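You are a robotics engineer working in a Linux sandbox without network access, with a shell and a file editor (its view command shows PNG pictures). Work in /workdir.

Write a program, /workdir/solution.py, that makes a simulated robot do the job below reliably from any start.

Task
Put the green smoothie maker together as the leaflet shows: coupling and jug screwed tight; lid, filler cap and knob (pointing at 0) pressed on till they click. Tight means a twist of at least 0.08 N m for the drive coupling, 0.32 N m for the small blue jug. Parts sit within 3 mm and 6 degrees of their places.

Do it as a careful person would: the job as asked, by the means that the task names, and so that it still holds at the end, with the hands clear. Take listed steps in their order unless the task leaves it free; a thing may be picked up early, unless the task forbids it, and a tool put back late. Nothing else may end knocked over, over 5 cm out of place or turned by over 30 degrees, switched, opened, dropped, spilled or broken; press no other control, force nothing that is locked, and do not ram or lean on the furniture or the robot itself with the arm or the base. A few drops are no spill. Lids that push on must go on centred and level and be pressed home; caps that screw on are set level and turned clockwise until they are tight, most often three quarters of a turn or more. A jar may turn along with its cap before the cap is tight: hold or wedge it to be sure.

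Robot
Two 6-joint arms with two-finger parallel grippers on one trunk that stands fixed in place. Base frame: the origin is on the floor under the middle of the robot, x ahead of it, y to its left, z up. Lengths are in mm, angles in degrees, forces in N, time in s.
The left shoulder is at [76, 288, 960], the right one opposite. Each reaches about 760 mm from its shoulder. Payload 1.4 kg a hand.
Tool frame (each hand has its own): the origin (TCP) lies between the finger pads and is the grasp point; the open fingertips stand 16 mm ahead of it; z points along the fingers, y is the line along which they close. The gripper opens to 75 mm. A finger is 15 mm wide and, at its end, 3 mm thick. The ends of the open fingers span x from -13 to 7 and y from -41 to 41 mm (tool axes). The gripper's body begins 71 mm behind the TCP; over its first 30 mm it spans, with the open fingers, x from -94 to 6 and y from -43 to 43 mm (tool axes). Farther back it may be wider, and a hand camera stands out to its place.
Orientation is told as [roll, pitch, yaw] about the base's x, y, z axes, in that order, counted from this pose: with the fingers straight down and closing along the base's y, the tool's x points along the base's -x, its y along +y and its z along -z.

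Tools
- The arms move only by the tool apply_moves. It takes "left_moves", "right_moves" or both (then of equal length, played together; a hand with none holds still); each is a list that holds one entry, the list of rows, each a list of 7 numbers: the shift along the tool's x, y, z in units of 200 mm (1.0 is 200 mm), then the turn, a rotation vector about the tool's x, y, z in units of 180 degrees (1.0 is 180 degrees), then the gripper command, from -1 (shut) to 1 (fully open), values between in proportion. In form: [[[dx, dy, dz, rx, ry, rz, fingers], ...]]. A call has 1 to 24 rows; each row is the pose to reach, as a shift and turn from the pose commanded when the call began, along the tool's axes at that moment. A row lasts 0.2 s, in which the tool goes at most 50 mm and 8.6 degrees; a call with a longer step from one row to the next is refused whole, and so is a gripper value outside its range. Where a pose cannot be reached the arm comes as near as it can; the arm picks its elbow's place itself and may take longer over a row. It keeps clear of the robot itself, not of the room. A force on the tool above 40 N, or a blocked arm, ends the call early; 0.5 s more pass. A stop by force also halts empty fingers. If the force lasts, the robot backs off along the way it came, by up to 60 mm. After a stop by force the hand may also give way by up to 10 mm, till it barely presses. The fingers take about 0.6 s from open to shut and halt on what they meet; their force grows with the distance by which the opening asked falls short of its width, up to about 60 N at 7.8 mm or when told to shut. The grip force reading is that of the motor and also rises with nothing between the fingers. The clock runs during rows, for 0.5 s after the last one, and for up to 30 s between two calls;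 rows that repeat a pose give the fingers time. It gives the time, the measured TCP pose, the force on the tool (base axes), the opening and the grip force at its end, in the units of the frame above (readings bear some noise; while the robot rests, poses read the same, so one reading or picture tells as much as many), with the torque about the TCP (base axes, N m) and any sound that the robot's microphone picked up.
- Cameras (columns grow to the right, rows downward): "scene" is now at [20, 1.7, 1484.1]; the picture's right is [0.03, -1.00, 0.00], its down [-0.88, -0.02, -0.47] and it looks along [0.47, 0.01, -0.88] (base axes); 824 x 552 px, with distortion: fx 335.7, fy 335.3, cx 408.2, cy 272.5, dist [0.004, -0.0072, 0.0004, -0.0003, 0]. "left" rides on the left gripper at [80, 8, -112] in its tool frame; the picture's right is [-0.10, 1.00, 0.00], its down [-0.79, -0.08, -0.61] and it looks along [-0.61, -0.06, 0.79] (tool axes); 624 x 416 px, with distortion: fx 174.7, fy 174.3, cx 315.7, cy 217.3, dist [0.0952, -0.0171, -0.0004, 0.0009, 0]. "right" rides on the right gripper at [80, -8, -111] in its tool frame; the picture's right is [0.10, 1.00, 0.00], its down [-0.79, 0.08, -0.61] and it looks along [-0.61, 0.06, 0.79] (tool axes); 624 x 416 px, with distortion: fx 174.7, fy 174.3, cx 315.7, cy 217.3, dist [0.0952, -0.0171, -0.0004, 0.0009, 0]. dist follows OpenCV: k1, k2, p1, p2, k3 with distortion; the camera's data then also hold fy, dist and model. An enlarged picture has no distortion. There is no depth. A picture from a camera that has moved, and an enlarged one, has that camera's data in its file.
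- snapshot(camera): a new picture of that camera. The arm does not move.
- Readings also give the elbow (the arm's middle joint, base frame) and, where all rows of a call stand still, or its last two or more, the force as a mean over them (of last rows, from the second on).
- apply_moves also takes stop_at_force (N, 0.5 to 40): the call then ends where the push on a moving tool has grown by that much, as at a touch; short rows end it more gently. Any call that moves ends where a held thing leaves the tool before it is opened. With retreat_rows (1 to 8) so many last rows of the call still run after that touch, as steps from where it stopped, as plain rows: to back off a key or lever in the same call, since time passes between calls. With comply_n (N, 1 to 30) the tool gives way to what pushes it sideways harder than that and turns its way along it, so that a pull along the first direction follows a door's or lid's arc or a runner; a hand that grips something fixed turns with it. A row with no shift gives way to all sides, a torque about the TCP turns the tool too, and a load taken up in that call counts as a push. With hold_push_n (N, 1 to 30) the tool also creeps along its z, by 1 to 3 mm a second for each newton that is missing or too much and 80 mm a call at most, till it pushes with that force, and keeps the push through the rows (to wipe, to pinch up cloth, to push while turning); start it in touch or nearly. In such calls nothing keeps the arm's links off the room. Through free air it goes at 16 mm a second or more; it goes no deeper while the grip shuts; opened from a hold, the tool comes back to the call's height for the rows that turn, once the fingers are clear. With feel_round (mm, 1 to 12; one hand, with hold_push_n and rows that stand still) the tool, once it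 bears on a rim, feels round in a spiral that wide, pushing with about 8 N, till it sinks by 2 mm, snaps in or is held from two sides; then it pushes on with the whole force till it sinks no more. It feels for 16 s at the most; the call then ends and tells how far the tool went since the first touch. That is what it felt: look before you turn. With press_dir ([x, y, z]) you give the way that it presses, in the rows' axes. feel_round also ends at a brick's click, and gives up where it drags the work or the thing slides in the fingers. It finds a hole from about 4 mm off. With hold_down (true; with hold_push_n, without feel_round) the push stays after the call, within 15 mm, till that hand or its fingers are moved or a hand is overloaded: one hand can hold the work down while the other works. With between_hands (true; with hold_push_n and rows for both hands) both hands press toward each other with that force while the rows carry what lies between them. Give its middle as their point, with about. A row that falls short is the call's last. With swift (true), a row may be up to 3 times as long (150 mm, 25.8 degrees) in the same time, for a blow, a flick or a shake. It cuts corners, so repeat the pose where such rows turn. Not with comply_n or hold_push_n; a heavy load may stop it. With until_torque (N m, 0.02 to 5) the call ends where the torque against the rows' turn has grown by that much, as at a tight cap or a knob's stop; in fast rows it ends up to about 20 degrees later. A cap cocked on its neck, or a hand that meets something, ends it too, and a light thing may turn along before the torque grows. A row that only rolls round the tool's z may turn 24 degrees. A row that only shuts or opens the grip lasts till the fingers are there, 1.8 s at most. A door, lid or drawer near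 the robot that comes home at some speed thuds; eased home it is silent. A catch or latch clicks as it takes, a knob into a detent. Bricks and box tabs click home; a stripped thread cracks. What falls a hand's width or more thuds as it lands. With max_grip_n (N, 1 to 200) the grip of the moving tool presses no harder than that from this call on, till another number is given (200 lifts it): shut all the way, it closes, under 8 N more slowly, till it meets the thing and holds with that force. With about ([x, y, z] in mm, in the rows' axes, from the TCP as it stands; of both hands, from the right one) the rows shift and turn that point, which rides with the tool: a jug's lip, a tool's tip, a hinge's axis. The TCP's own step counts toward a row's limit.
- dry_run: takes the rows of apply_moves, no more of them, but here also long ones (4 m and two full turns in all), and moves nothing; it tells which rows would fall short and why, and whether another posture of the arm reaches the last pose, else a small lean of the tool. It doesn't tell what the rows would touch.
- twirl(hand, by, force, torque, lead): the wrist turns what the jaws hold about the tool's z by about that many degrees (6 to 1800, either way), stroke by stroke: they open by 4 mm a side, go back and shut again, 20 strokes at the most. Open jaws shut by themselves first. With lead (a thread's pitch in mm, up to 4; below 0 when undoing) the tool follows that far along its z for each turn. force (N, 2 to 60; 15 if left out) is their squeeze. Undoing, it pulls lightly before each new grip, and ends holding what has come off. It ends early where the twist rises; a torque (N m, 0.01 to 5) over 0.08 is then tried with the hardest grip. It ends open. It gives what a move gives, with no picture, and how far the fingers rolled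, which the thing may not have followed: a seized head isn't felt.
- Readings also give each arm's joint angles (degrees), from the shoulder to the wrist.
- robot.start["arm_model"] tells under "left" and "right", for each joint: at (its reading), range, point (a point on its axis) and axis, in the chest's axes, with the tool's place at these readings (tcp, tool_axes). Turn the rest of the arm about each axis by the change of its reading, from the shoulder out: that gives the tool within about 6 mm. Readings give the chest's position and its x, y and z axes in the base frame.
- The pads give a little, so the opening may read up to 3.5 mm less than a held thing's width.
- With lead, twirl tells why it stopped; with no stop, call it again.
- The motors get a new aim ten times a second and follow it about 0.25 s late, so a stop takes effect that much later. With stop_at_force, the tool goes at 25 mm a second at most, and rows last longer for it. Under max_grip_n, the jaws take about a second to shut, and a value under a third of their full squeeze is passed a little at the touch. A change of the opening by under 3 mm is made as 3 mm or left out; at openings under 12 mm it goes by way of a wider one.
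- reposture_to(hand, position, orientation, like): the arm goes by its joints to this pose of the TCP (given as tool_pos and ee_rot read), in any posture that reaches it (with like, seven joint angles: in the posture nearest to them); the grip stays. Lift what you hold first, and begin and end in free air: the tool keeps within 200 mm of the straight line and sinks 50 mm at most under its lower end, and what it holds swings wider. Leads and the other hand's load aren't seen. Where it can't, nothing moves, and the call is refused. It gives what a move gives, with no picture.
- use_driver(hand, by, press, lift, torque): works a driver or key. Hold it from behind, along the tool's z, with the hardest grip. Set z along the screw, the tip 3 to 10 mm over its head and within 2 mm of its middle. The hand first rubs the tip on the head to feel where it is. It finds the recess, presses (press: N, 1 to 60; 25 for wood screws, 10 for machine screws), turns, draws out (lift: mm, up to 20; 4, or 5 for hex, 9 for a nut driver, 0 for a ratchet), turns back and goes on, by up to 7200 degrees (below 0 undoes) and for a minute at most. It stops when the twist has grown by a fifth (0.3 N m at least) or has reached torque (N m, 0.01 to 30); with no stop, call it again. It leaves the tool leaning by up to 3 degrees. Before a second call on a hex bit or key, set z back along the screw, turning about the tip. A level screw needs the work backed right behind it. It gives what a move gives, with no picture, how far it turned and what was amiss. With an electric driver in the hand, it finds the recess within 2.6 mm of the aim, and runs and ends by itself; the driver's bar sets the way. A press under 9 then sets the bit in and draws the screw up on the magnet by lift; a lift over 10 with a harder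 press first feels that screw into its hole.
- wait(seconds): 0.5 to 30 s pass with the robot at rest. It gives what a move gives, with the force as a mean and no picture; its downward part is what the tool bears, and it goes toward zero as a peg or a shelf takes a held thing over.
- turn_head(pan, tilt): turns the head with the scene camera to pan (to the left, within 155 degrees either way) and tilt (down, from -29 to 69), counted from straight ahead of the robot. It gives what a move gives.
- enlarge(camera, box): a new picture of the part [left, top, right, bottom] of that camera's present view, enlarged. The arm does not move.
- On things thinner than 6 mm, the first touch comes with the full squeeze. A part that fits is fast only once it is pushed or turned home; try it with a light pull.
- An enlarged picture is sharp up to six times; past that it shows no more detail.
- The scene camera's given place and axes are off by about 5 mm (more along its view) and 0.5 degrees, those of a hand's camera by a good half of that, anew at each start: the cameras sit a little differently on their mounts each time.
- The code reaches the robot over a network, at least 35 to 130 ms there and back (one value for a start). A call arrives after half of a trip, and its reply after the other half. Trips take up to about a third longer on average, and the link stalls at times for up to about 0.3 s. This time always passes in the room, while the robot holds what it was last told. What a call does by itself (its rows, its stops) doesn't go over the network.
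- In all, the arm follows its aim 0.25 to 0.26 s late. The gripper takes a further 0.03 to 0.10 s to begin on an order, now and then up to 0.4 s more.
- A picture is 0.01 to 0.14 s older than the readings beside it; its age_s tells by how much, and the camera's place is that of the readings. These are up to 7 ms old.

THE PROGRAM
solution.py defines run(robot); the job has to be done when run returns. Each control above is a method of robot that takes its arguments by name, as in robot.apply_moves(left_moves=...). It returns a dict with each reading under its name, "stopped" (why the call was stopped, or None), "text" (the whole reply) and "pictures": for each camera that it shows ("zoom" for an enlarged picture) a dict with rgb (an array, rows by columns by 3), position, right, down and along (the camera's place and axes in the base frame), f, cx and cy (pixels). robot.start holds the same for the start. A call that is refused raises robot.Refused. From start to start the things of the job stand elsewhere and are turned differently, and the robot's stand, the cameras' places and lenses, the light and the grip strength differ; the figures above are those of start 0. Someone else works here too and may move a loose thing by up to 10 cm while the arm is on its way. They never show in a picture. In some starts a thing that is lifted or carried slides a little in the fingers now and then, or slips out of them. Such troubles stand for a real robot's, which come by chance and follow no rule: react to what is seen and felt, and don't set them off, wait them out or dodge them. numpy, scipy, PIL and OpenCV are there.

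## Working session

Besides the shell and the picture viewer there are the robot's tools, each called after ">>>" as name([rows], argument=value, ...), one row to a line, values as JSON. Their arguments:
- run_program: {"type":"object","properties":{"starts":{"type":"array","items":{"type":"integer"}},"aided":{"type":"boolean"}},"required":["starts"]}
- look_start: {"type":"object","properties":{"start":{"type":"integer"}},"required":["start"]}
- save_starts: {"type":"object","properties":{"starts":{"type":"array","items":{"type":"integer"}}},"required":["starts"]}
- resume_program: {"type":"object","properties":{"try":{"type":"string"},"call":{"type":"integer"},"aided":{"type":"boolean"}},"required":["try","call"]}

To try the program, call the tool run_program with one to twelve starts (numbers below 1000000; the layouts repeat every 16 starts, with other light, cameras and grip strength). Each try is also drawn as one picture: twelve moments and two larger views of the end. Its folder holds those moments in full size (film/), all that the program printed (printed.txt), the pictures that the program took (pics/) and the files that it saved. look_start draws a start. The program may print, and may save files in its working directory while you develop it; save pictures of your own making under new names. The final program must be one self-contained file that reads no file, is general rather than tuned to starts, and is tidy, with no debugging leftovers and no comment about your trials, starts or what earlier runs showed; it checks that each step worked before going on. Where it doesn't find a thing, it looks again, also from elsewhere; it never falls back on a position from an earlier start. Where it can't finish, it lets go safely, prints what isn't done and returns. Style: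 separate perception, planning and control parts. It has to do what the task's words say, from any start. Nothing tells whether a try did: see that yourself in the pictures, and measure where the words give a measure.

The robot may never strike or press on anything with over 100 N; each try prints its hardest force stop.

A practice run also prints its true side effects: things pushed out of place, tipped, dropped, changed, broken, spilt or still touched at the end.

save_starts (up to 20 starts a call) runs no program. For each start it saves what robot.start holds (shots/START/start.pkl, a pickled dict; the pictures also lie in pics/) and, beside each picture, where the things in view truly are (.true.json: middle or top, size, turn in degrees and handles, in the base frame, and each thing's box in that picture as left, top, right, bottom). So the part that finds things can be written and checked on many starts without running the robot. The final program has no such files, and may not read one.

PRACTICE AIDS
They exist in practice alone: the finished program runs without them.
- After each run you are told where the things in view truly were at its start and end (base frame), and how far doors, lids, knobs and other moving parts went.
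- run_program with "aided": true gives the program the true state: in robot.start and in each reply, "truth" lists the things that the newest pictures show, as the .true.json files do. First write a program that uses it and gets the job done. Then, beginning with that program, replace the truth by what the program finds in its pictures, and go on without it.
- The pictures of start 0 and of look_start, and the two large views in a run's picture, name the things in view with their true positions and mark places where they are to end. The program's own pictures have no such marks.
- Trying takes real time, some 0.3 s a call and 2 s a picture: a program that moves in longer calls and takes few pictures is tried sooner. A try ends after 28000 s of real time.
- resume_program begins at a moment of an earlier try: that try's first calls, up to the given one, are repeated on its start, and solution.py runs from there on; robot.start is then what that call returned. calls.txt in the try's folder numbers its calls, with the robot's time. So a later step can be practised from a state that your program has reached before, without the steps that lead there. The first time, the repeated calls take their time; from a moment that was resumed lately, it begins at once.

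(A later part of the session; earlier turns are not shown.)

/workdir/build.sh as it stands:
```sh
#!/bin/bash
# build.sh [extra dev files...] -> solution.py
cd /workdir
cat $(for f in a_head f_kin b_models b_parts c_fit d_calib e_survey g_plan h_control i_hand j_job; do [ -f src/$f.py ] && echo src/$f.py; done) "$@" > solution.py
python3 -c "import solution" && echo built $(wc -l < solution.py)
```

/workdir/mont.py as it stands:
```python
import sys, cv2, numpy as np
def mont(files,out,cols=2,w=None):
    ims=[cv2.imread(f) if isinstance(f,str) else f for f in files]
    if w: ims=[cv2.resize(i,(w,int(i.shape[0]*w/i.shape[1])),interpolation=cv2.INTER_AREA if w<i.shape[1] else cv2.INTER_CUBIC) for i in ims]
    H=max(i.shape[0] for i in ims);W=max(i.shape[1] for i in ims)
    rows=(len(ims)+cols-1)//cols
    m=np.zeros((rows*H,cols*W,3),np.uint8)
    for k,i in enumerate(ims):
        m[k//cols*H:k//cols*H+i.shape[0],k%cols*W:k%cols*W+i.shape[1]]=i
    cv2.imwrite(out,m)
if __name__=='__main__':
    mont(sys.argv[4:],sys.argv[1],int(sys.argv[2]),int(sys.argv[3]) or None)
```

```bash
cd /workdir && cat src/h_control.py harness.py dev_run.py
```

```text
# =============================================================================
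# Control
# =============================================================================


def tool_reading(reply, name):
    roll, pitch, yaw = reply[name + "_ee_rot"]
    return Pose(reply[name + "_tool_pos"], rot_z(yaw) @ rot([0, pitch, 0]) @ rot([roll, 0, 0]) @ TOOL_DOWN)


def between(start, end, step, turn):
    """Poses along the straight way from start (left out) to end."""
    distance, angle = start.gap(end)
    count = max(1, int(np.ceil(max(distance / step, angle / turn) - 1e-6)))
    return [start.toward(end, k / count) for k in range(1, count + 1)]


def pushing(pose, point, force, twist=0.0):
    """The load about the TCP that pushes down through a point and twists clockwise."""
    return np.concatenate([-force * UP, np.cross(point - pose.p, -force * UP) / 1000 - twist * UP])


def zoom_box(picture, local, radii):
    """The 3:2 box of a camera's plain picture that shows spheres given in the camera's frame."""
    height, width = picture["rgb"].shape[:2]
    depth = np.maximum(local[:, 2:], 20.0)
    flat = np.clip(local[:, :2] / depth, -1.8, 1.8)
    square = np.sum(flat ** 2, axis=1, keepdims=True)
    k1, k2 = picture["dist"][:2]
    pixels = flat * (1 + k1 * square + k2 * square ** 2) * picture["f"] + [picture["cx"], picture["cy"]]
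    spans = np.reshape(radii, (-1, 1)) * picture["f"] * np.sqrt(1 + square) / depth
    low, high = np.maximum((pixels - spans).min(axis=0), 0), np.minimum((pixels + spans).max(axis=0), [width, height])
    half = np.clip(np.max((high - low) / [3, 2]), height / 12, height / 2 - 1) * np.array([1.5, 1])
    middle = np.clip((low + high) / 2, half, [width, height] - half)
    return [int(v) for v in (*(middle - half), *(middle + half))]


class Head:
    """Looks at the table with the scene camera."""

    def __init__(self, robot):
        self.robot, self.lens = robot, None

    def glance(self):
        self.robot.turn_head(pan=0, tilt=57)
        self.lens = self.robot.snapshot(camera="scene")["pictures"]["scene"]
        return self.look(WORKTOP[::10, ::10].reshape(-1, 3), 25)

    def look(self, points, radii):
        box = zoom_box(self.lens, camera_pose(self.lens).inv @ np.atleast_2d(points), radii)
        return View(self.robot.enlarge(camera="scene", box=box)["pictures"]["zoom"])


class Arm:
    """Moves one hand to true poses, through soft joints that have friction, and looks with its camera."""

    STIFFNESS = np.array([80.0, 80.0, 80.0, 10.0, 10.0, 10.0])
    SAG = np.array([0.0, 0.0, -0.25, 0.2, 0.0, 0.0])
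    FRICTION = np.array([0.38, 0.72, 0.55, 0.3, 0.3, 0.3])
    SWING_PLAY = 0.16
    SOUNDS = {"snap": "catch", "click": "catch", "pop": "release"}

    def __init__(self, robot, name):
        self.robot, self.name = robot, name
        self.side = 1 if name == "left" else -1
        self.linkage = Linkage(self.side)
        self.heard, self.emptied, self.adrift = set(), False, False
        self.ways, self.load, self.burden = None, np.zeros(6), (np.zeros(3), 0.0)
        self.command = tool_reading(robot.start, name)
        self.joints = self.linkage.inverse(self.command)
        self.read(robot.start)
        self.opening = self.width
        self.lens = robot.start["pictures"][name]
        self.mount, self.pairs = Pose(R=self.reading.R.T @ camera_pose(self.lens).R), []
        self.align(self.lens)
        self.calibration = Calibration(self.side, self.mount)

    def align(self, picture):
        """Learns from a picture taken at rest how its camera's given place follows from the reading: by a mount and a skew."""
        usual = np.array([80, 8 * self.side, -111.5])
        self.pairs.append((np.hstack([self.reading.R, -np.eye(3)]), camera_pose(picture).p - self.reading @ usual))
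        rows, gaps = map(np.concatenate, zip(*self.pairs))
        shifts = np.linalg.solve(rows.T @ rows + np.diag([0.02] * 3 + [0.0002] * 3), rows.T @ gaps)
        self.mount, self.skew = Pose(usual + shifts[:3], self.mount.R), shifts[3:]
        log('align', self.mount.p, self.skew)  # dev

    def read(self, reply):
        self.reply = reply
        self.follow(tool_reading(reply, self.name))
        self.width = reply[self.name + "_grip_width"]
        self.force, self.torque = np.array(reply[self.name + "_wrist_force"]), np.array(reply[self.name + "_torque"])
        self.emptied |= "left the tool" in (reply.get("stopped") or "")
        self.heard |= {meaning for line in reply["text"].lower().splitlines() if "heard" in line
                       for word, meaning in self.SOUNDS.items() if word in line}

    def follow(self, reading):
        """Notes the joints for a reading of the tool. The swing has play: it stays put until its motor has crossed the gap."""
        joints = self.linkage.inverse(reading)
        motor = joints[SWING]
        lead = self.linkage.inverse(self.command)[SWING] - motor
        swing = self.joints[SWING] if abs(lead) < 0.2 else motor - lead
        joints[SWING] = np.clip(swing, motor - self.SWING_PLAY, motor + self.SWING_PLAY)
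        self.reading, self.joints = reading, joints

    @property
    def pose(self):
        return self.calibration.tool(self.joints)

    def glance(self):
        return View(self.robot.snapshot(camera=self.name)["pictures"][self.name], self.calibration.camera(self.joints))

    def look(self, points, radii):
        """An enlarged picture of what lies within the radii of the points, taken at rest."""
        for _ in range(3):
            local = self.calibration.camera(self.joints).inv @ np.atleast_2d(points)
            picture = self.robot.enlarge(camera=self.name, box=zoom_box(self.lens, local, radii))["pictures"]["zoom"]
            before, shown = self.reading, camera_pose(picture).shifted(self.skew) @ self.mount.inv
            if before.gap(shown)[0] < 1.2:
                self.follow(shown)
                break
            self.send([self.command])
            if before.gap(self.reading)[0] < 0.4:
                self.align(picture)
                break
        view = View(picture, self.calibration.camera(self.joints))
        view.joints = self.joints
        return view

    def send(self, commands, **options):
        """Runs commanded poses as rows. Where the arm falls short of one, it goes on from where it has got to."""
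        rows = []
        for command in commands:
            rows += between(rows[-1] if rows else self.command, command, 49.0, 8.4)
        steps = [self.command.inv @ row for row in rows[:24]]
        grip = float(np.clip(self.opening / 37.5 - 1, -1, 1))
        moves = [[[*map(float, step.p / 200), *map(float, rot_vector(step.R) / 180), grip] for step in steps]]
        reply = self.robot.apply_moves(**{self.name + "_moves": moves}, **options)
        self.command = rows[len(steps) - 1]
        self.read(reply)
        if reply.get("stopped") or "out of reach" in reply["text"] or self.adrift:
            self.anchor()
        if reply.get("stopped"):
            raise (Trouble if self.emptied else Blocked)(reply["stopped"].split(";")[0])
        if rows[24:]:
            self.send(rows[24:], **options)

    def anchor(self):
        """Makes the pose that was last read the commanded one, which is not known exactly after a stop or a shortfall."""
        self.command, self.load, self.ways, self.adrift = tool_reading(self.reply, self.name), np.zeros(6), None, True
        position, orientation, angles = (self.reply[self.name + key] for key in ("_tool_pos", "_ee_rot", "_joint angles"))
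        with suppress(self.robot.Refused):
            self.read(self.robot.reposture_to(hand=self.name, position=position, orientation=orientation, like=angles))
            self.adrift = False

    def rest(self):
        self.send([self.command] * 3)

    def strain(self, joints, load):
        """How far the joints' aims must lead for the hand to exert a force (N) and a torque about the TCP (N m)."""
        jacobian = self.linkage.jacobian(joints, self.linkage.forward(joints).p)
        return np.degrees(jacobian.T @ (load * [1e-3, 1e-3, 1e-3, 1, 1, 1]) / self.STIFFNESS)

    def bear_weight(self, point=(0, 0, 0), weight=0.0):
        self.burden = (point, weight)

    def carrying(self, pose):
        """The load that bears the burden: a weight at a point in the hand."""
        return pushing(pose, pose @ self.burden[0], -self.burden[1])

    def aims(self, poses, load):
        """Commands that lead each joint by its friction and its share of the load, to pass through the poses."""
        joints, offsets, band = self.joints, self.calibration.offsets, self.FRICTION
        lead = self.linkage.inverse(self.command) - joints - self.SAG - self.strain(joints, self.load)
        lead = np.clip(lead, -band, band)
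        commands = []
        for count, pose in enumerate(poses, 1):
            target = self.calibration.linkage.inverse(pose, JOINT_LOW[ELBOW] - 3 + offsets[ELBOW]) - offsets
            way, travel = np.sign(target - joints), np.abs(target - joints)
            lead += np.minimum(travel / (0.2 * band), 1) ** 2 * way * np.maximum(band - way * lead, 0)
            share = self.load + (load - self.load) * min(1, count / min(len(poses), 6))
            commands.append(self.linkage.forward(target + lead + self.SAG + self.strain(target, share)))
            joints = target
        return commands

    def move(self, *poses, step=35.0, turn=6.5, load=None):
        """Moves along straight ways through the poses, exerting a load."""
        load = (np.zeros(6) if load is None else np.array(load, float)) + self.carrying(poses[-1])
        path = [self.pose]
        for pose in poses:
            path += between(path[-1], pose, step, turn)
        path += path[-1:] * (int(np.linalg.norm(load - self.load) / 4) + 2 - len(path))
        commands = self.aims(path[1:], load)
        self.load, self.ways = load, None
        self.send(commands)

    def relax(self):
        """Takes the joints' aims back to where they bear the burden and nothing else."""
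        self.load, self.ways = self.carrying(self.pose), None
        self.send([self.linkage.forward(self.joints + self.SAG + self.strain(self.joints, self.load))])

    def rates(self, point):
        """How a point in the hand shifts (x, y, z) and turns about the upright for a degree of each joint."""
        jacobian = self.calibration.linkage.jacobian(self.joints + self.calibration.offsets, point)
        return np.vstack([np.radians(jacobian[:3]), jacobian[5]])

    def change_for(self, point, step):
        """The turns of shoulder and wrist that shift a point in the hand by a small step (x, y, z and maybe a turn)."""
        change, moving = np.zeros(6), [SHOULDER, PITCH, YAW, ROLL][:len(step)]
        change[moving] = np.linalg.solve(self.rates(point)[:len(step), moving], step)
        return change

    def nudge(self, change, rows=1):
        """Turns some joints by small angles while the others stay put in their friction."""
        if self.ways is None:
            aim = self.joints + self.SAG + self.strain(self.joints, self.load)
        else:
            aim = self.linkage.inverse(self.command) - self.ways * self.FRICTION
        self.ways = np.sign(change) * (np.abs(change) > 0.02)
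        self.send([self.linkage.forward(aim + self.ways * self.FRICTION + change * row / rows) for row in range(1, rows + 1)])

    def settle(self, place):
        """Nudges the TCP to a place nearby, as long as small turns of the joints will do."""
        for _ in range(5):
            step = place - self.pose.p
            change = 0.85 * self.change_for(self.pose.p, step)
            if not 1.2 < np.linalg.norm(step) < 12 or np.abs(change).max() > 4 or self.force[2] > 9:
                break
            self.nudge(change)
        self.relax()

    def dip(self, point, depth):
        """Lowers a point in the hand by the shoulder alone, by that depth or until it rests on something."""
        local, rate, asked = self.pose.inv @ point, -self.rates(point)[2, SHOULDER], 0.0
        while True:
            gone = point[2] - (self.pose @ local)[2]
            if gone > depth - 0.7 or asked - gone > 0.8 * rate:
                break
            step = np.clip(depth - gone, 2.0, 6.0 if asked - gone < 0.3 * rate else 2.0)
            self.nudge(np.eye(6)[SHOULDER] * step / rate, int(step / 2))
            asked += step
        self.ways = None

    def set_opening(self, opening, **options):
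        self.opening, self.emptied = opening, False
        self.send([self.command], **options)


# ---- development harness ----
import pickle, time, os, sys, traceback
np.set_printoptions(precision=1, suppress=True, linewidth=200)
KEY = dict(knob='knob', coupling='coupling', ring='ring', foot='foot', base='base', cap='cap', lid='lid', jug='blue')
def true_pose(tr, n):
    t = [t for t in tr if KEY[n] in t['name']]
    if not t: return None
    t = t[0]; p = np.array(t['centre']); p[2] = t['foot_top_z'][0]
    if n == 'base': return upright(p, t['yaw'] - 90) @ Pose([-35.5, 0, 0])
    if n == 'jug': return upright(p, t['yaw'] + 180) @ Pose([-21.5, 0, 0])
    if n == 'knob': return upright(p, t['yaw'] + 180)
    return upright(p, t['yaw'])
LOG = [None]
def log(*a):
    if LOG[0] is None: LOG[0] = open('log.txt', 'w')
    print(*a, file=LOG[0], flush=True)
def fp(P):
    return 'None' if P is None else '%s yaw %.1f tilt %.1f' % (P.p, P.yaw, P.tilt)
SKIP = ('time', 'left_', 'right_', 'chest', 'head', 'left j', 'right j', 'truth', 'stops so far')
class Logged:
    def __init__(s, robot, n=0):
        s.r = robot; s.start = robot.start; s.Refused = robot.Refused; s.n = n; s.truth = {}; s.note(robot.start); s.t = robot.start['time']
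    def note(s, r):
        for t in r.get('truth') or []:
            s.truth[t['name']] = t
    def true(s, n): return true_pose(list(s.truth.values()), n)
    def tinfo(s, n):
        t = [t for t in s.truth.values() if KEY[n] in t['name']]
        return '%s %s tilt %s' % (n, fp(s.true(n))[:-9], t[0]['tilt']) if t else n + ' ?'
    def __getattr__(s, name):
        f = getattr(s.r, name)
        def call(**kw):
            s.n += 1
            r = f(**kw); s.note(r); s.t = r.get('time', s.t)
            if name in ('enlarge', 'snapshot', 'dry_run'): return r
            hands = [h for h in ('left', 'right') if h + '_moves' in kw or kw.get('hand') == h]
            o = {k: (np.round(v, 2).tolist() if isinstance(v, list) else v) for k, v in kw.items() if not k.endswith('_moves')}
            extra = [l for l in r['text'].split('\n') if l.strip() and not l.startswith(SKIP)]
            log('  #%d t%.1f %s %s' % (s.n, s.t, name[:5], o or ''), *['%s rows %d p%s F%s T%s w%.1f/%.0f' % (h[0], len(kw.get(h + '_moves', [[]])[0]), np.array(r[h + '_tool_pos']), np.array(r[h + '_wrist_force']), r[h + '_torque'], r[h + '_grip_width'], r[h + '_gripper_force']) for h in hands], ' | '.join(extra)[:260])
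            return r
        return call
NPIC = [0]
def show(view, items, tag, others=(), flip=True):
    im = ((view.rgb[..., ::-1] / 255.) ** .7 * 255).astype(np.uint8).copy()
    for sh, pose in items:
        p, t = visible_edges(view, sh, pose, others)
        for u in view.project(pose @ p):
            if abs(u).max() < 5000: cv2.circle(im, tuple(np.round(u * 16).astype(int)), 12, (255, 0, 255), -1, cv2.LINE_AA, 4)
    if flip: im = cv2.rotate(im, cv2.ROTATE_180)
    NPIC[0] += 1; cv2.putText(im, '%d %s' % (NPIC[0], tag), (4, 16), 0, .55, (0, 255, 255), 1)
    os.makedirs('dbg', exist_ok=True)
    nm = lambda sh: next((k for k in SHAPES if SHAPES[k] is sh), getattr(sh, 'half', 0) * 2)
    pickle.dump(dict(f=view.f, c=view.centre, png=cv2.imencode('.png', view.rgb)[1], cam=(view.pose.p, view.pose.R), items=[(nm(a), b.p, b.R) for a, b in items], others=[(nm(a), b.p, b.R) for a, b in others]), open('dbg/%03d_%s.pkl' % (NPIC[0], tag.split()[0]), 'wb'))
    cv2.imwrite('dbg/%03d_%s.jpg' % (NPIC[0], tag.split()[0]), im)

def report(H, seat, tag):
    name = H.part; P = H.part_pose; p = Pose(P.p - seat.p, P.R @ seat.R.T); sp = SEATS[name]; rb = H.arm.robot
    t, h = rb.true(name), rb.true(sp.host)
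    log(tag, name, 'est', fp(p), '| true', None if t is None or h is None else t.p - (h @ sp.pose).p, rb.tinfo(name)[-18:])


def run(robot):
    Job(Logged(robot)).run()
```

```bash
cd /workdir/runs/061_start301 && grep -n "enlarge" calls.txt | awk '$1+0>540 && $1+0<800' | tr '\n' ';' | cut -c1-2500; ls pics | sed -n '300,420p' | tr '\n' ' '
```

```text
545:545 578.3 s enlarge;546:546 579.4 s enlarge;548:548 580.2 s enlarge;551:551 591.0 s enlarge;553:553 593.5 s enlarge;560:560 599.4 s enlarge;562:562 601.0 s enlarge;565:565 609.1 s enlarge;566:566 610.0 s enlarge;568:568 611.7 s enlarge;569:569 612.4 s enlarge;571:571 613.9 s enlarge;579:579 619.9 s enlarge;580:580 620.4 s enlarge;597:597 633.3 s enlarge;598:598 633.8 s enlarge;603:603 637.2 s enlarge;604:604 637.6 s enlarge;614:614 645.0 s enlarge;615:615 645.4 s enlarge;632:632 658.7 s enlarge;633:633 659.1 s enlarge;650:650 672.0 s enlarge;651:651 672.4 s enlarge;668:668 685.2 s enlarge;669:669 685.7 s enlarge;685:685 698.2 s enlarge;686:686 698.6 s enlarge;703:703 711.5 s enlarge;704:704 711.9 s enlarge;721:721 725.0 s enlarge;722:722 725.5 s enlarge;739:739 738.6 s enlarge;740:740 739.1 s enlarge;756:756 751.1 s enlarge;757:757 751.5 s enlarge;774:774 764.6 s enlarge;775:775 765.0 s enlarge;790:790 776.5 s enlarge;
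615_zoom.png 616_zoom.json 616_zoom.png 618_zoom.json 618_zoom.png 626_zoom.json 626_zoom.png 627_zoom.json 627_zoom.png 645_zoom.json 645_zoom.png 646_zoom.json 646_zoom.png 651_zoom.json 651_zoom.png 652_zoom.json 652_zoom.png 662_zoom.json 662_zoom.png 663_zoom.json 663_zoom.png 680_zoom.json 680_zoom.png 681_zoom.json 681_zoom.png 699_zoom.json 699_zoom.png 700_zoom.json 700_zoom.png 717_zoom.json 717_zoom.png 718_zoom.json 718_zoom.png 734_zoom.json 734_zoom.png 735_zoom.json 735_zoom.png 753_zoom.json 753_zoom.png 754_zoom.json 754_zoom.png 771_zoom.json 771_zoom.png 772_zoom.json 772_zoom.png 790_zoom.json 790_zoom.png 791_zoom.json 791_zoom.png 807_zoom.json 807_zoom.png 808_zoom.json 808_zoom.png 825_zoom.json 825_zoom.png 826_zoom.json 826_zoom.png 842_zoom.json 842_zoom.png 855_scene.json 855_scene.png 856_zoom.json 856_zoom.png 857_zoom.json 857_zoom.png 858_zoom.json 858_zoom.png 859_zoom.json 859_zoom.png 860_zoom.json 860_zoom.png 861_zoom.json 861_zoom.png 864_zoom.json 864_zoom.png 866_zoom.json 866_zoom.png 872_scene.json 872_scene.png 873_zoom.json 873_zoom.png 874_zoom.json 874_zoom.png 875_zoom.json 875_zoom.png 876_zoom.json 876_zoom.png 877_zoom.json 877_zoom.png 879_right.json 879_right.png 880_zoom.json 880_zoom.png 882_right.json 882_right.png 883_zoom.json 883_zoom.png 885_right.json 885_right.png 886_zoom.json 886_zoom.png 889_left.json 889_left.png 890_zoom.json 890_zoom.png 892_left.json 892_left.png 893_zoom.json 893_zoom.png 895_left.json 895_left.png 896_zoom.json 896_zoom.png 899_zoom.json 899_zoom.png 902_zoom.json 902_zoom.png 907_scene.json 907_scene.png 908_zoom.json 908_zoom.png 
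```

```bash
cd /workdir/runs/061_start301/pics && python3 ../../../mont.py /tmp/m.png 4 420 612_zoom.png 613_zoom.png 615_zoom.png 616_zoom.png 618_zoom.png 626_zoom.png 627_zoom.png 645_zoom.png 646_zoom.png 662_zoom.png 663_zoom.png 699_zoom.png 700_zoom.png 825_zoom.png 826_zoom.png 842_zoom.png
```

```text
(no output)
```

View /tmp/m.png

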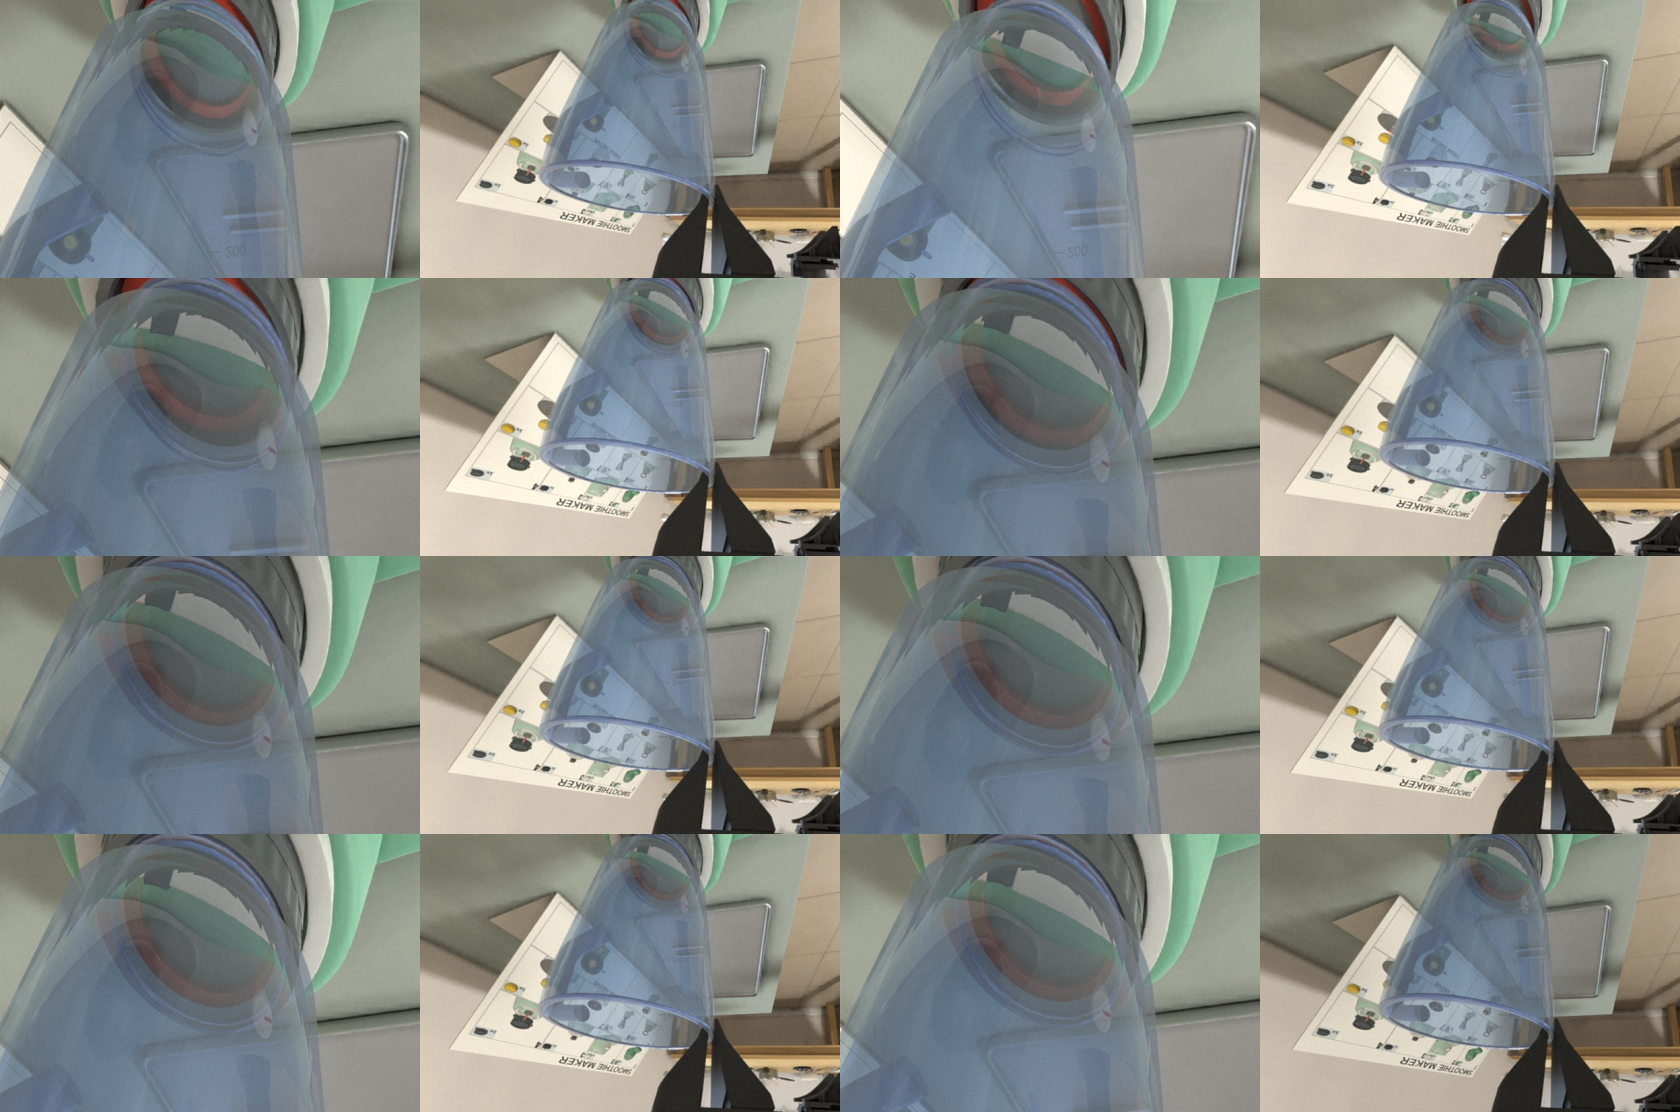

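```bash
cd /workdir && ./build.sh harness.py dev_run.py && cat lr.sh
```

```text
built 2469
#!/bin/bash
# lr.sh run pattern before after [nth] [width]
n=$(grep -n "$2" runs/$1/log.txt | sed -n ${5:-1}p | cut -d: -f1); sed -n $((n-$3)),$((n+$4))p runs/$1/log.txt | sed -e 's/np.float64//g; s/np.int64//g; s/array//g; s/  */ /g; s/\[ /[/g; s/apply l rows/L/; s/apply r rows/R/; s/ T\[[^]]*\]//' | cut -c1-${6:-160}
```

>>> run_program(starts=[301,308], aided=true)

```text
start 301: the program ran to its end; ended at 829 s after 756 calls; force stops 0; side effects: none; picture: runs/062_start301/film.png
truly, at the start (base frame, mm): green motor base middle [584.0, 47.0, 792.0], turned -86.0 degrees; jug foot middle [568.0, 349.0, 760.0], turned -73.0 degrees; sealing ring middle [562.0, 229.0, 754.0], turned -93.0 degrees; speed knob middle [432.0, 347.0, 753.0], turned 133.0 degrees; drive coupling middle [467.0, 234.0, 750.0], turned -93.0 degrees; small blue jug middle [609.0, -277.0, 819.0], turned 86.0 degrees; small black lid middle [528.0, -137.0, 759.0], turned -94.0 degrees; yellow filler cap middle [493.0, -298.0, 758.0], turned -94.0 degrees; baking tray middle [525.0, 291.0, 746.0], turned -93.0 degrees
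truly, at the end (base frame, mm): green motor base middle [472.0, 8.0, 792.0], turned -89.0 degrees; jug foot middle [508.0, 8.0, 848.0], turned -89.0 degrees; sealing ring middle [508.0, 9.0, 854.0], turned -122.0 degrees; speed knob middle [413.0, 7.0, 783.0], turned -89.0 degrees; drive coupling middle [507.0, 9.0, 838.0], turned -108.0 degrees; small blue jug middle [508.0, 29.0, 931.0], turned -91.0 degrees; small black lid middle [508.0, 8.0, 1011.0], turned -79.0 degrees; yellow filler cap middle [508.0, 8.0, 1032.0], turned -59.0 degrees; baking tray middle [525.0, 291.0, 746.0], turned -93.0 degrees
knob: the knob is not where it was
The smoothie maker is put together.

start 308: the program ran to its end; ended at 1005 s after 879 calls; force stops 0; side effects: none; picture: runs/062_start308/film.png
truly, at the start (base frame, mm): green motor base middle [499.0, -116.0, 792.0], turned -96.0 degrees; jug foot middle [518.0, 157.0, 760.0], turned 171.0 degrees; sealing ring middle [546.0, 71.0, 754.0], turned -88.0 degrees; speed knob middle [444.0, 247.0, 753.0], turned -107.0 degrees; drive coupling middle [451.0, 67.0, 750.0], turned -88.0 degrees; small blue jug middle [601.0, -466.0, 819.0], turned 95.0 degrees; small black lid middle [499.0, -340.0, 759.0], turned -85.0 degrees; yellow filler cap middle [489.0, -505.0, 758.0], turned -85.0 degrees; baking tray middle [551.0, -414.0, 746.0], turned -85.0 degrees; baking tray middle [504.0, 129.0, 746.0], turned -88.0 degrees
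truly, at the end (base frame, mm): green motor base middle [478.0, -74.0, 792.0], turned -97.0 degrees; jug foot middle [514.0, -77.0, 848.0], turned 83.0 degrees; sealing ring middle [514.0, -77.0, 854.0], turned -113.0 degrees; speed knob middle [419.0, -66.0, 783.0], turned -97.0 degrees; small blue jug middle [516.0, -56.0, 931.0], turned -95.0 degrees; small black lid middle [514.0, -77.0, 1011.0], turned -55.0 degrees; yellow filler cap middle [514.0, -77.0, 1032.0], turned -35.0 degrees; baking tray middle [551.0, -414.0, 746.0], turned -85.0 degrees
ring: the seat of the ring is out of reach
ring: the seat of the ring is out of reach
ring: the seat of the ring is out of reach
The smoothie maker is put together.
```

```bash
cd /workdir && grep -h "^plan jug\|gauge jug" runs/062_start301/log.txt | sed -e 's/np.float64//g; s/np.int64//g' | cut -c1-170; echo; for r in runs/060_* runs/059_* runs/062_start308; do echo $r $(grep -h "^plan jug" $r/log.txt | sed -e 's/np.float64//g; s/np.int64//g' | tail -1) gauges $(grep -c "gauge jug" $r/log.txt); done
```

```text
plan jug 0.9655528871930996 ((-20), (40), 1) 1.5767958845529506
gauge jug est [-1.8 -0.7 11.4] yaw 0.3 tilt 0.9 | true [-0.5  0.   6. ] . ] yaw 0.0 tilt 1
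gauge jug est [-0.4 -0.4  9.4] yaw -0.0 tilt 0.7 | true [0.5 0.  4. ]  ] yaw -0.0 tilt 1
gauge jug est [0.4 0.7 7.6] yaw -0.1 tilt 0.8 | true [0.5 1.  3. ]  ] yaw -0.0 tilt 1
gauge jug est [-0.  -0.6  7.7] yaw -0.1 tilt 0.9 | true [1.5 1.  3. ]  ] yaw -0.0 tilt 1
gauge jug est [0.8 0.5 6.6] yaw -0.2 tilt 0.7 | true [0.5 1.  3. ]  ] yaw -0.0 tilt 1

runs/060_start270 plan jug 1.5245289260060988 ((-20), (30), 1) -2.563628503553957 gauges 2
runs/060_start280 plan jug 0.36523677689235934 ((-25), (40), 1) -2.588871752248906 gauges 2
runs/060_start287 plan jug 1.5332909607169156 ((-35), (30), -1) 1.06288275164394 gauges 2
runs/060_start288 plan jug 1.530811992651761 ((-30), (30), -1) -0.05851854824678071 gauges 2
runs/060_start290 plan jug 1.514413026722646 ((-5), (30), -1) 2.2704620203613217 gauges 2
runs/060_start291 plan jug 1.5237814443931572 ((-15), (30), -1) -0.11536006402312182 gauges 2
runs/060_start292 plan jug 1.5023025917380595 ((-60), (30), -1) 1.3035783468172895 gauges 2
runs/060_start293 plan jug 1.5231932410505622 ((-40), (30), 1) -1.0871625902764208 gauges 2
runs/060_start294 plan jug 1.517330362531251 ((-35), (30), 1) -1.7388784264113042 gauges 2
runs/060_start295 plan jug 1.3174705103184663 ((-25), (35), 1) 2.0600729398994417 gauges 2
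runs/060_start297 plan jug 1.087731724613572 ((60), (35), 1) -2.3185726320463402 gauges 2
runs/060_start298 plan jug 1.5189627350114925 ((-30), (30), 1) 1.5429740850858593 gauges 2
runs/059_start267 plan jug 1.5323316090580512 ((-20), (30), -1) 1.8663662280381743 gauges 3
runs/059_start268 plan jug 1.5242229885488174 ((-20), (30), 1) -1.539601104912606 gauges 2
runs/059_start269 plan jug 0.9643226607145605 ((-15), (40), 1) -1.799507717923973 gauges 6
runs/059_start270 plan jug 1.52461221559888 ((-20), (30), 1) -1.7020295750303376 gauges 2
runs/059_start271 plan jug 1.533247466724067 ((-35), (30), -1) 1.8481003120906223 gauges 2
runs/059_start273 plan jug 1.316109081257117 ((-25), (35), 1) -0.06507017127987069 gauges 2
runs/059_start275 plan jug 1.5222124803871235 ((-10), (30), -1) -0.5036042416594455 gauges 2
runs/059_start280 plan jug 0.9287340559539803 ((-65), (40), -1) -0.4081943227920988 gauges 2
runs/059_start281 plan jug 1.2266258710446287 ((60), (35), 1) 2.39492693546174 gauges 2
runs/059_start285 plan jug 1.026765917756793 ((20), (35), -1) 0.6439404622519191 gauges 2
runs/059_start287 plan jug 1.5580433976388037 ((-15), (25), 1) -1.1245029732816647 gauges 2
runs/059_start288 plan jug 1.5396183466003155 ((-40), (25), -1) -1.1821759108438812 gauges 2
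runs/062_start308 plan jug 1.4979616597932912 ((-60), (30), -1) 1.3443377572985469 gauges 2
```

```bash
cd /workdir && cat src/d_calib.py
```

```text
def settle_fit(view, shape, pose, others, slack, sweep):
    """Refines a rough pose, trying the yaws within sweep on the way."""
    rough = refine(view, shape, pose, others, slack=slack, start=1.5 + shape.radius / 25).pose
    if sweep:
        turns = np.arange(-sweep, sweep + 1, 1.5 if sweep < 20 else 3)
        rough = pointer_yaw(view, rough) if shape is SHAPES["knob"] else best_yaw(view, shape, rough, turns, others)
        pose = pose @ upright((0, 0, 0), wrap(rough.yaw - pose.yaw))
    return refine(view, shape, rough, others, prior=pose, slack=slack, start=1.2)


def locate(view, shape, guesses, reach, others=(), slack=(20, 20, 2, 1, 1, 15), level=True, sweep=0, enough=0.85):
    """The best fit that a search round the guessed poses leads to."""
    best = Fit(guesses[0], 0.0, np.zeros((6, 6)))
    for _, pose in search(view, shape, guesses, reach, others, level)[:4]:
        best = max(best, settle_fit(view, shape, pose, others, slack, sweep), key=lambda fit: fit.quality)
        if best.quality > enough:
            break
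    return best


def variants(view, pose, middle, depth, tilt, yaw=0):
    """The pose, nearer and farther along the line of sight, tipped to and from the camera, and turned."""
    point = pose @ middle
    ahead = unit(point - view.pose.p)
    return [pose.turned(a * unit(np.cross(ahead, UP)) + b * UP, point).shifted(d * ahead)
            for d in np.linspace(-depth, depth, 1 + 2 * int(np.ceil(depth / 10))) for a in sorted({-tilt, 0, tilt}) for b in sorted({-yaw, 0, yaw})]


def leanings(pose, middle, tilt):
    """The pose, tipped to all sides."""
    return [pose.turned(tilt * heading(a), pose @ middle) for a in range(0, 360, 45)]


# =============================================================================
# Perception: where a hand and its camera truly are
# =============================================================================


class Calibration:
    """An arm's joint offsets and camera mount, from what its camera saw of its fingers and of the base.

    The values are six joint offsets, a turn of the mount and a rise of the whole arm.
    """

    PRIOR = np.array([1.5] * 3 + [3.0] * 3 + [0.3] * 3 + [2.0])
    LANDMARK_PRIOR = np.array([25.0, 25.0, 8.0])
    NOISE = np.array([0.6] * 3 + [0.25] * 3)

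    def __init__(self, side, mount):
        self.side, self.mount = side, mount
        self.values = np.zeros(10)
        self.linkage = Linkage(side)
        self.middle = self.linkage.inverse(Pose([420, 260 * side, 850], tool_axes(0, 0)))
        self.sightings = []
        self.landmarks = []

    @property
    def offsets(self):
        return self.values[:6]

    def _linkage(self, values):
        """The true linkage: in the middle of its reach the offsets turn the tool but hardly shift it."""
        linkage = Linkage(self.side)
        linkage.root += linkage.forward(self.middle).p - linkage.forward(self.middle + values[:6]).p + values[9] * UP
        return linkage

    def _camera(self, joints, linkage, values):
        return linkage.forward(joints + values[:6]) @ Pose(R=rot(values[6:9])) @ self.mount

    def tool(self, joints):
        return self.linkage.forward(joints + self.offsets)

    def camera(self, joints):
        return self._camera(joints, self.linkage, self.values)

    def fit_mount(self, view, opening):
        """Corrects the camera's place on the hand by the fingertips; tells whether they were clear to see."""
        tool = view.pose @ self.mount.inv
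        fit = locate(view, finger_outlines(opening), variants(view, tool, (0, 0, 0), 6, 0), 14,
                     slack=(5, 5, 5, 0.3, 0.3, 0.3), level=False)
        if fit.quality > 0.85:
            self.mount = fit.pose.inv @ view.pose
        return fit.quality > 0.85

    def add_landmark(self, expected):
        """Begins a series of sightings of the base, which stands near that pose."""
        self.landmarks.append([upright([*expected.p[:2], TABLE], expected.yaw), np.zeros(3)])

    def landmark(self, index=-1, shift=None):
        expected, known = self.landmarks[index]
        x, y, yaw = known if shift is None else shift
        return upright(expected.p + [x, y, 0], expected.yaw + yaw)

    def note(self, view, fit):
        """Adds a sighting of the last landmark; the one that then fits worst is dropped if it is far off."""
        spread = np.linalg.inv(fit.information + 1e-4 * np.eye(6)) + np.diag(self.NOISE ** 2)
        self.sightings.append((len(self.landmarks) - 1, view.joints, view.pose.inv @ fit.pose,
                               np.linalg.inv(np.linalg.cholesky(spread))))
        misfits = self._solve()
        if len(misfits) > 2 and misfits.max() > 4.5:
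            del self.sightings[misfits.argmax()]
            self._solve()

    def _solve(self):
        def residuals(values):
            shifts, linkage = values[10:].reshape(-1, 3), self._linkage(values)
            parts = [values[:10] / self.PRIOR, (shifts / self.LANDMARK_PRIOR).ravel()]
            for index, joints, seen, whiten in self.sightings:
                pose, place = self._camera(joints, linkage, values) @ seen, self.landmark(index, shifts[index])
                misfit = whiten @ np.concatenate([pose.p - place.p, rot_vector(pose.R @ place.R.T)])
                parts.append(misfit / (1 + misfit @ misfit / 9) ** 0.25)
            return np.concatenate(parts)

        start = np.concatenate([self.values] + [shift for _, shift in self.landmarks])
        result = least_squares(residuals, start, ftol=1e-4)
        self.values = result.x[:10]
        self.linkage = self._linkage(self.values)
        for landmark, shift in zip(self.landmarks, result.x[10:].reshape(-1, 3)):
            landmark[1] = shift
        misfits = np.linalg.norm(result.fun[len(start):].reshape(-1, 6), axis=1)
        log('cal', self.values, fp(self.landmark()), misfits)  # dev
        return misfits


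# =============================================================================
# Perception: keeping track of the things
# =============================================================================


def extent(name):
    """Spheres (x, y, z, radius) that hold what is to be seen of a thing."""
    shape = SHAPES[name]
    special = {"base": [(0, 0, 98, 55), (96, 0, 25, 58)], "foot": [(0, 0, 14, 47)],
               "jug": [(0, 0, 135, 62), (0, 0, 20, 46), (85, 0, 100, 35)]}
    return special.get(name, [(0, 0, shape.height / 2, 1.15 * shape.radius)])


class Scene:
    """Where the things stand, which of them are mounted on the base and fastened there, and where one sits in a hand."""

    def __init__(self):
        self.things = {"table": Pose(), "robot": Pose()}
        self.mounted = ["base"]
        self.fastened = set()
        self.held = {}
        self.places, self.stands, self.lanes = [], {}, {}
        self.worktop = None

    def around(self, *leaving_out):
        return {name: pose for name, pose in self.things.items() if name not in leaving_out and name not in self.held}

    def seat(self, name, turn=0.0):
        return self.things[SEATS[name].host] @ SEATS[name].pose @ upright((0, 0, 0), turn)

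    def shape(self, name, whole):
        """A thing's shape; the whole base takes in what is mounted on it."""
        if name != "base" or not whole or len(self.mounted) == 1:
            return SHAPES[name]
        return Stack([(SHAPES[other], self.things[name].inv @ self.things[other]) for other in self.mounted])

    def update(self, name, pose):
        """Notes a thing's pose; what is mounted or lies on the base moves along."""
        old = self.things.get(name)
        if name in self.mounted and old:
            change = pose @ old.inv if name == "base" else Pose(pose.p - old.p)
            self.things.update({other: change @ self.things[other] for other in self.things
                                if other in self.mounted or not self.on_worktop(other)})
        self.things[name] = pose

    def discover(self, name, pose, lanes):
        """Notes a thing that was seen from afar, standing or lying on the worktop."""
        self.lanes[name] = lanes
        log('lanes', name, lanes) if lanes else 0  # dev
        self.update(name, pose if pose.toppled else upright([*pose.p[:2], level_of(name)], pose.yaw))
        if not pose.toppled:
            self.places.append(pose.p)
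            self.stands[name] = pose.p

    def on_worktop(self, name):
        return self.things[name].p[2] < TRAY + 20 or self.things[name].toppled

    def lose(self, name):
        """Notes that a loose part is not where it was thought to be."""
        if name not in self.mounted:
            del self.things[name]

    def mount(self, name, turn=0.0):
        self.things[name] = self.seat(name, turn)
        self.mounted.append(name)

    def confirm(self, name, found):
        """Notes that a part sits at that pose as seen from its seat; the foot is alike both ways round."""
        self.things[name] = self.seat(name) @ (Pose(found.p) if name == "foot" else found)

    def unmount(self, name, found):
        """Notes that a part is not on its seat but at that pose as seen from there, or at an unknown place."""
        self.mounted.remove(name)
        del self.things[name]
        if found:
            self.things[name] = self.seat(name) @ found

    def dropped(self, name, pose):
        """Notes that a part has left the fingers at that pose: it lies below, on its host or on the worktop."""
        seat = self.seat(name)
        over_host = np.linalg.norm((pose.p - seat.p)[:2]) < 25 and pose.p[2] > seat.p[2] - 5
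        self.things[name] = upright([*pose.p[:2], min(seat.p[2] + 4, pose.p[2]) if over_host else level_of(name)], pose.yaw)

    def screens(self, arm, name):
        """What may hide a thing from a hand's camera."""
        near = [(SHAPES[other], pose) for other, pose in self.around(name).items()
                if other in SHAPES and other != "jug" and np.linalg.norm((pose.p - arm.pose.p)[:2]) < 170]
        held = [(SHAPES[other], arm.pose @ pose) for other, pose in self.held.items() if other != name]
        return [(Fingers(arm.width + 2 * (arm.opening == 0)), arm.pose), *near, *held]

    def expected(self, arm, name):
        return arm.pose @ self.held[name] if name in self.held else self.things[name]

    def sight(self, arm, name, *spheres, reach=8.0, tilt=1.5):
        """Fits a thing in the hand's picture, within reach (mm) and tilt of where it is thought to be."""
        shape, spheres = SHAPES[name], np.array(spheres or extent(name), float)
        view = arm.look(self.expected(arm, name) @ spheres[:, :3], spheres[:, 3] + reach)
        guess, others = self.expected(arm, name), self.screens(arm, name)
        slack = [4 + reach / 2] * 3 + [tilt, tilt, 8]
        if name == "base":
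            guess, slack[2] = upright([*guess.p[:2], np.clip(guess.p[2], TABLE - 3, TABLE + 3)], guess.yaw), 2 * tilt
        sweep = {"base": (0, 15), "knob": (15, 15), "foot": (15, 90), "jug": (15, 180)}.get(name, (0, 0))[reach > 22]

        def merit(fit):
            return fit.quality - 0.08 * np.linalg.norm((fit.pose.p - guess.p) * [1, 1, 2]) / max(reach, 10)

        guesses = variants(view, guess, spheres[0, :3], min(reach, 20), 4 * (tilt > 2) * max(1, tilt / 5), 8 * (sweep > 0))
        if tilt > 2 and name in ("jug", "ring"):
            guesses += leanings(guess, spheres[0, :3], 4 if name == "jug" else 12)
        fit = settle_fit(view, shape, guess, others, slack, sweep)
        for tries, span, level in (([guess], reach, name not in self.held and tilt < 5), (guesses, reach + 8, False)):
            if merit(fit) < (0.83 if reach > 8 or tries is not guesses else 0.7):
                fit = max(fit, locate(view, shape, tries, span, others, slack, level, sweep), key=merit)
        show(view, [(shape, fit.pose)], '%s %.2f' % (name, fit.quality), others)  # dev
        log('held' if name in self.held else 'look', name, fp(fit.pose), 'q %.2f' % fit.quality, 'moved', fit.pose.p - guess.p, 'true', arm.robot.tinfo(name))  # dev
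        return view, fit

    def credible(self, arm, name, fit, reach):
        """Whether a fit is good, within reach of where the thing was and, if that stands, at its level."""
        expected = self.expected(arm, name)
        stands = name not in self.held and self.on_worktop(name) and not expected.toppled
        level = level_of(name) if stands else expected.p[2]
        return fit.sure and fit.pose.gap(expected)[0] < reach and abs(fit.pose.p[2] - level) < 14

    def inspect(self, arm, name, *spheres, reach=8.0, tilt=1.5):
        """Finds a thing anew, standing or in the hand, and gives its pose; a doubtful sighting is taken again."""
        _, fit = self.sight(arm, name, *spheres, reach=reach, tilt=tilt)
        if not self.credible(arm, name, fit, reach):
            arm.rest()
            _, fit = self.sight(arm, name, *spheres, reach=reach + 6, tilt=2 * tilt)
        if not self.credible(arm, name, fit, 2 * reach + 12):
            raise Trouble(f"the {name} is not where it was")
        if name in self.held:
            self.held[name] = arm.pose.inv @ fit.pose
        else:
            self.update(name, fit.pose)
        return fit.pose
```

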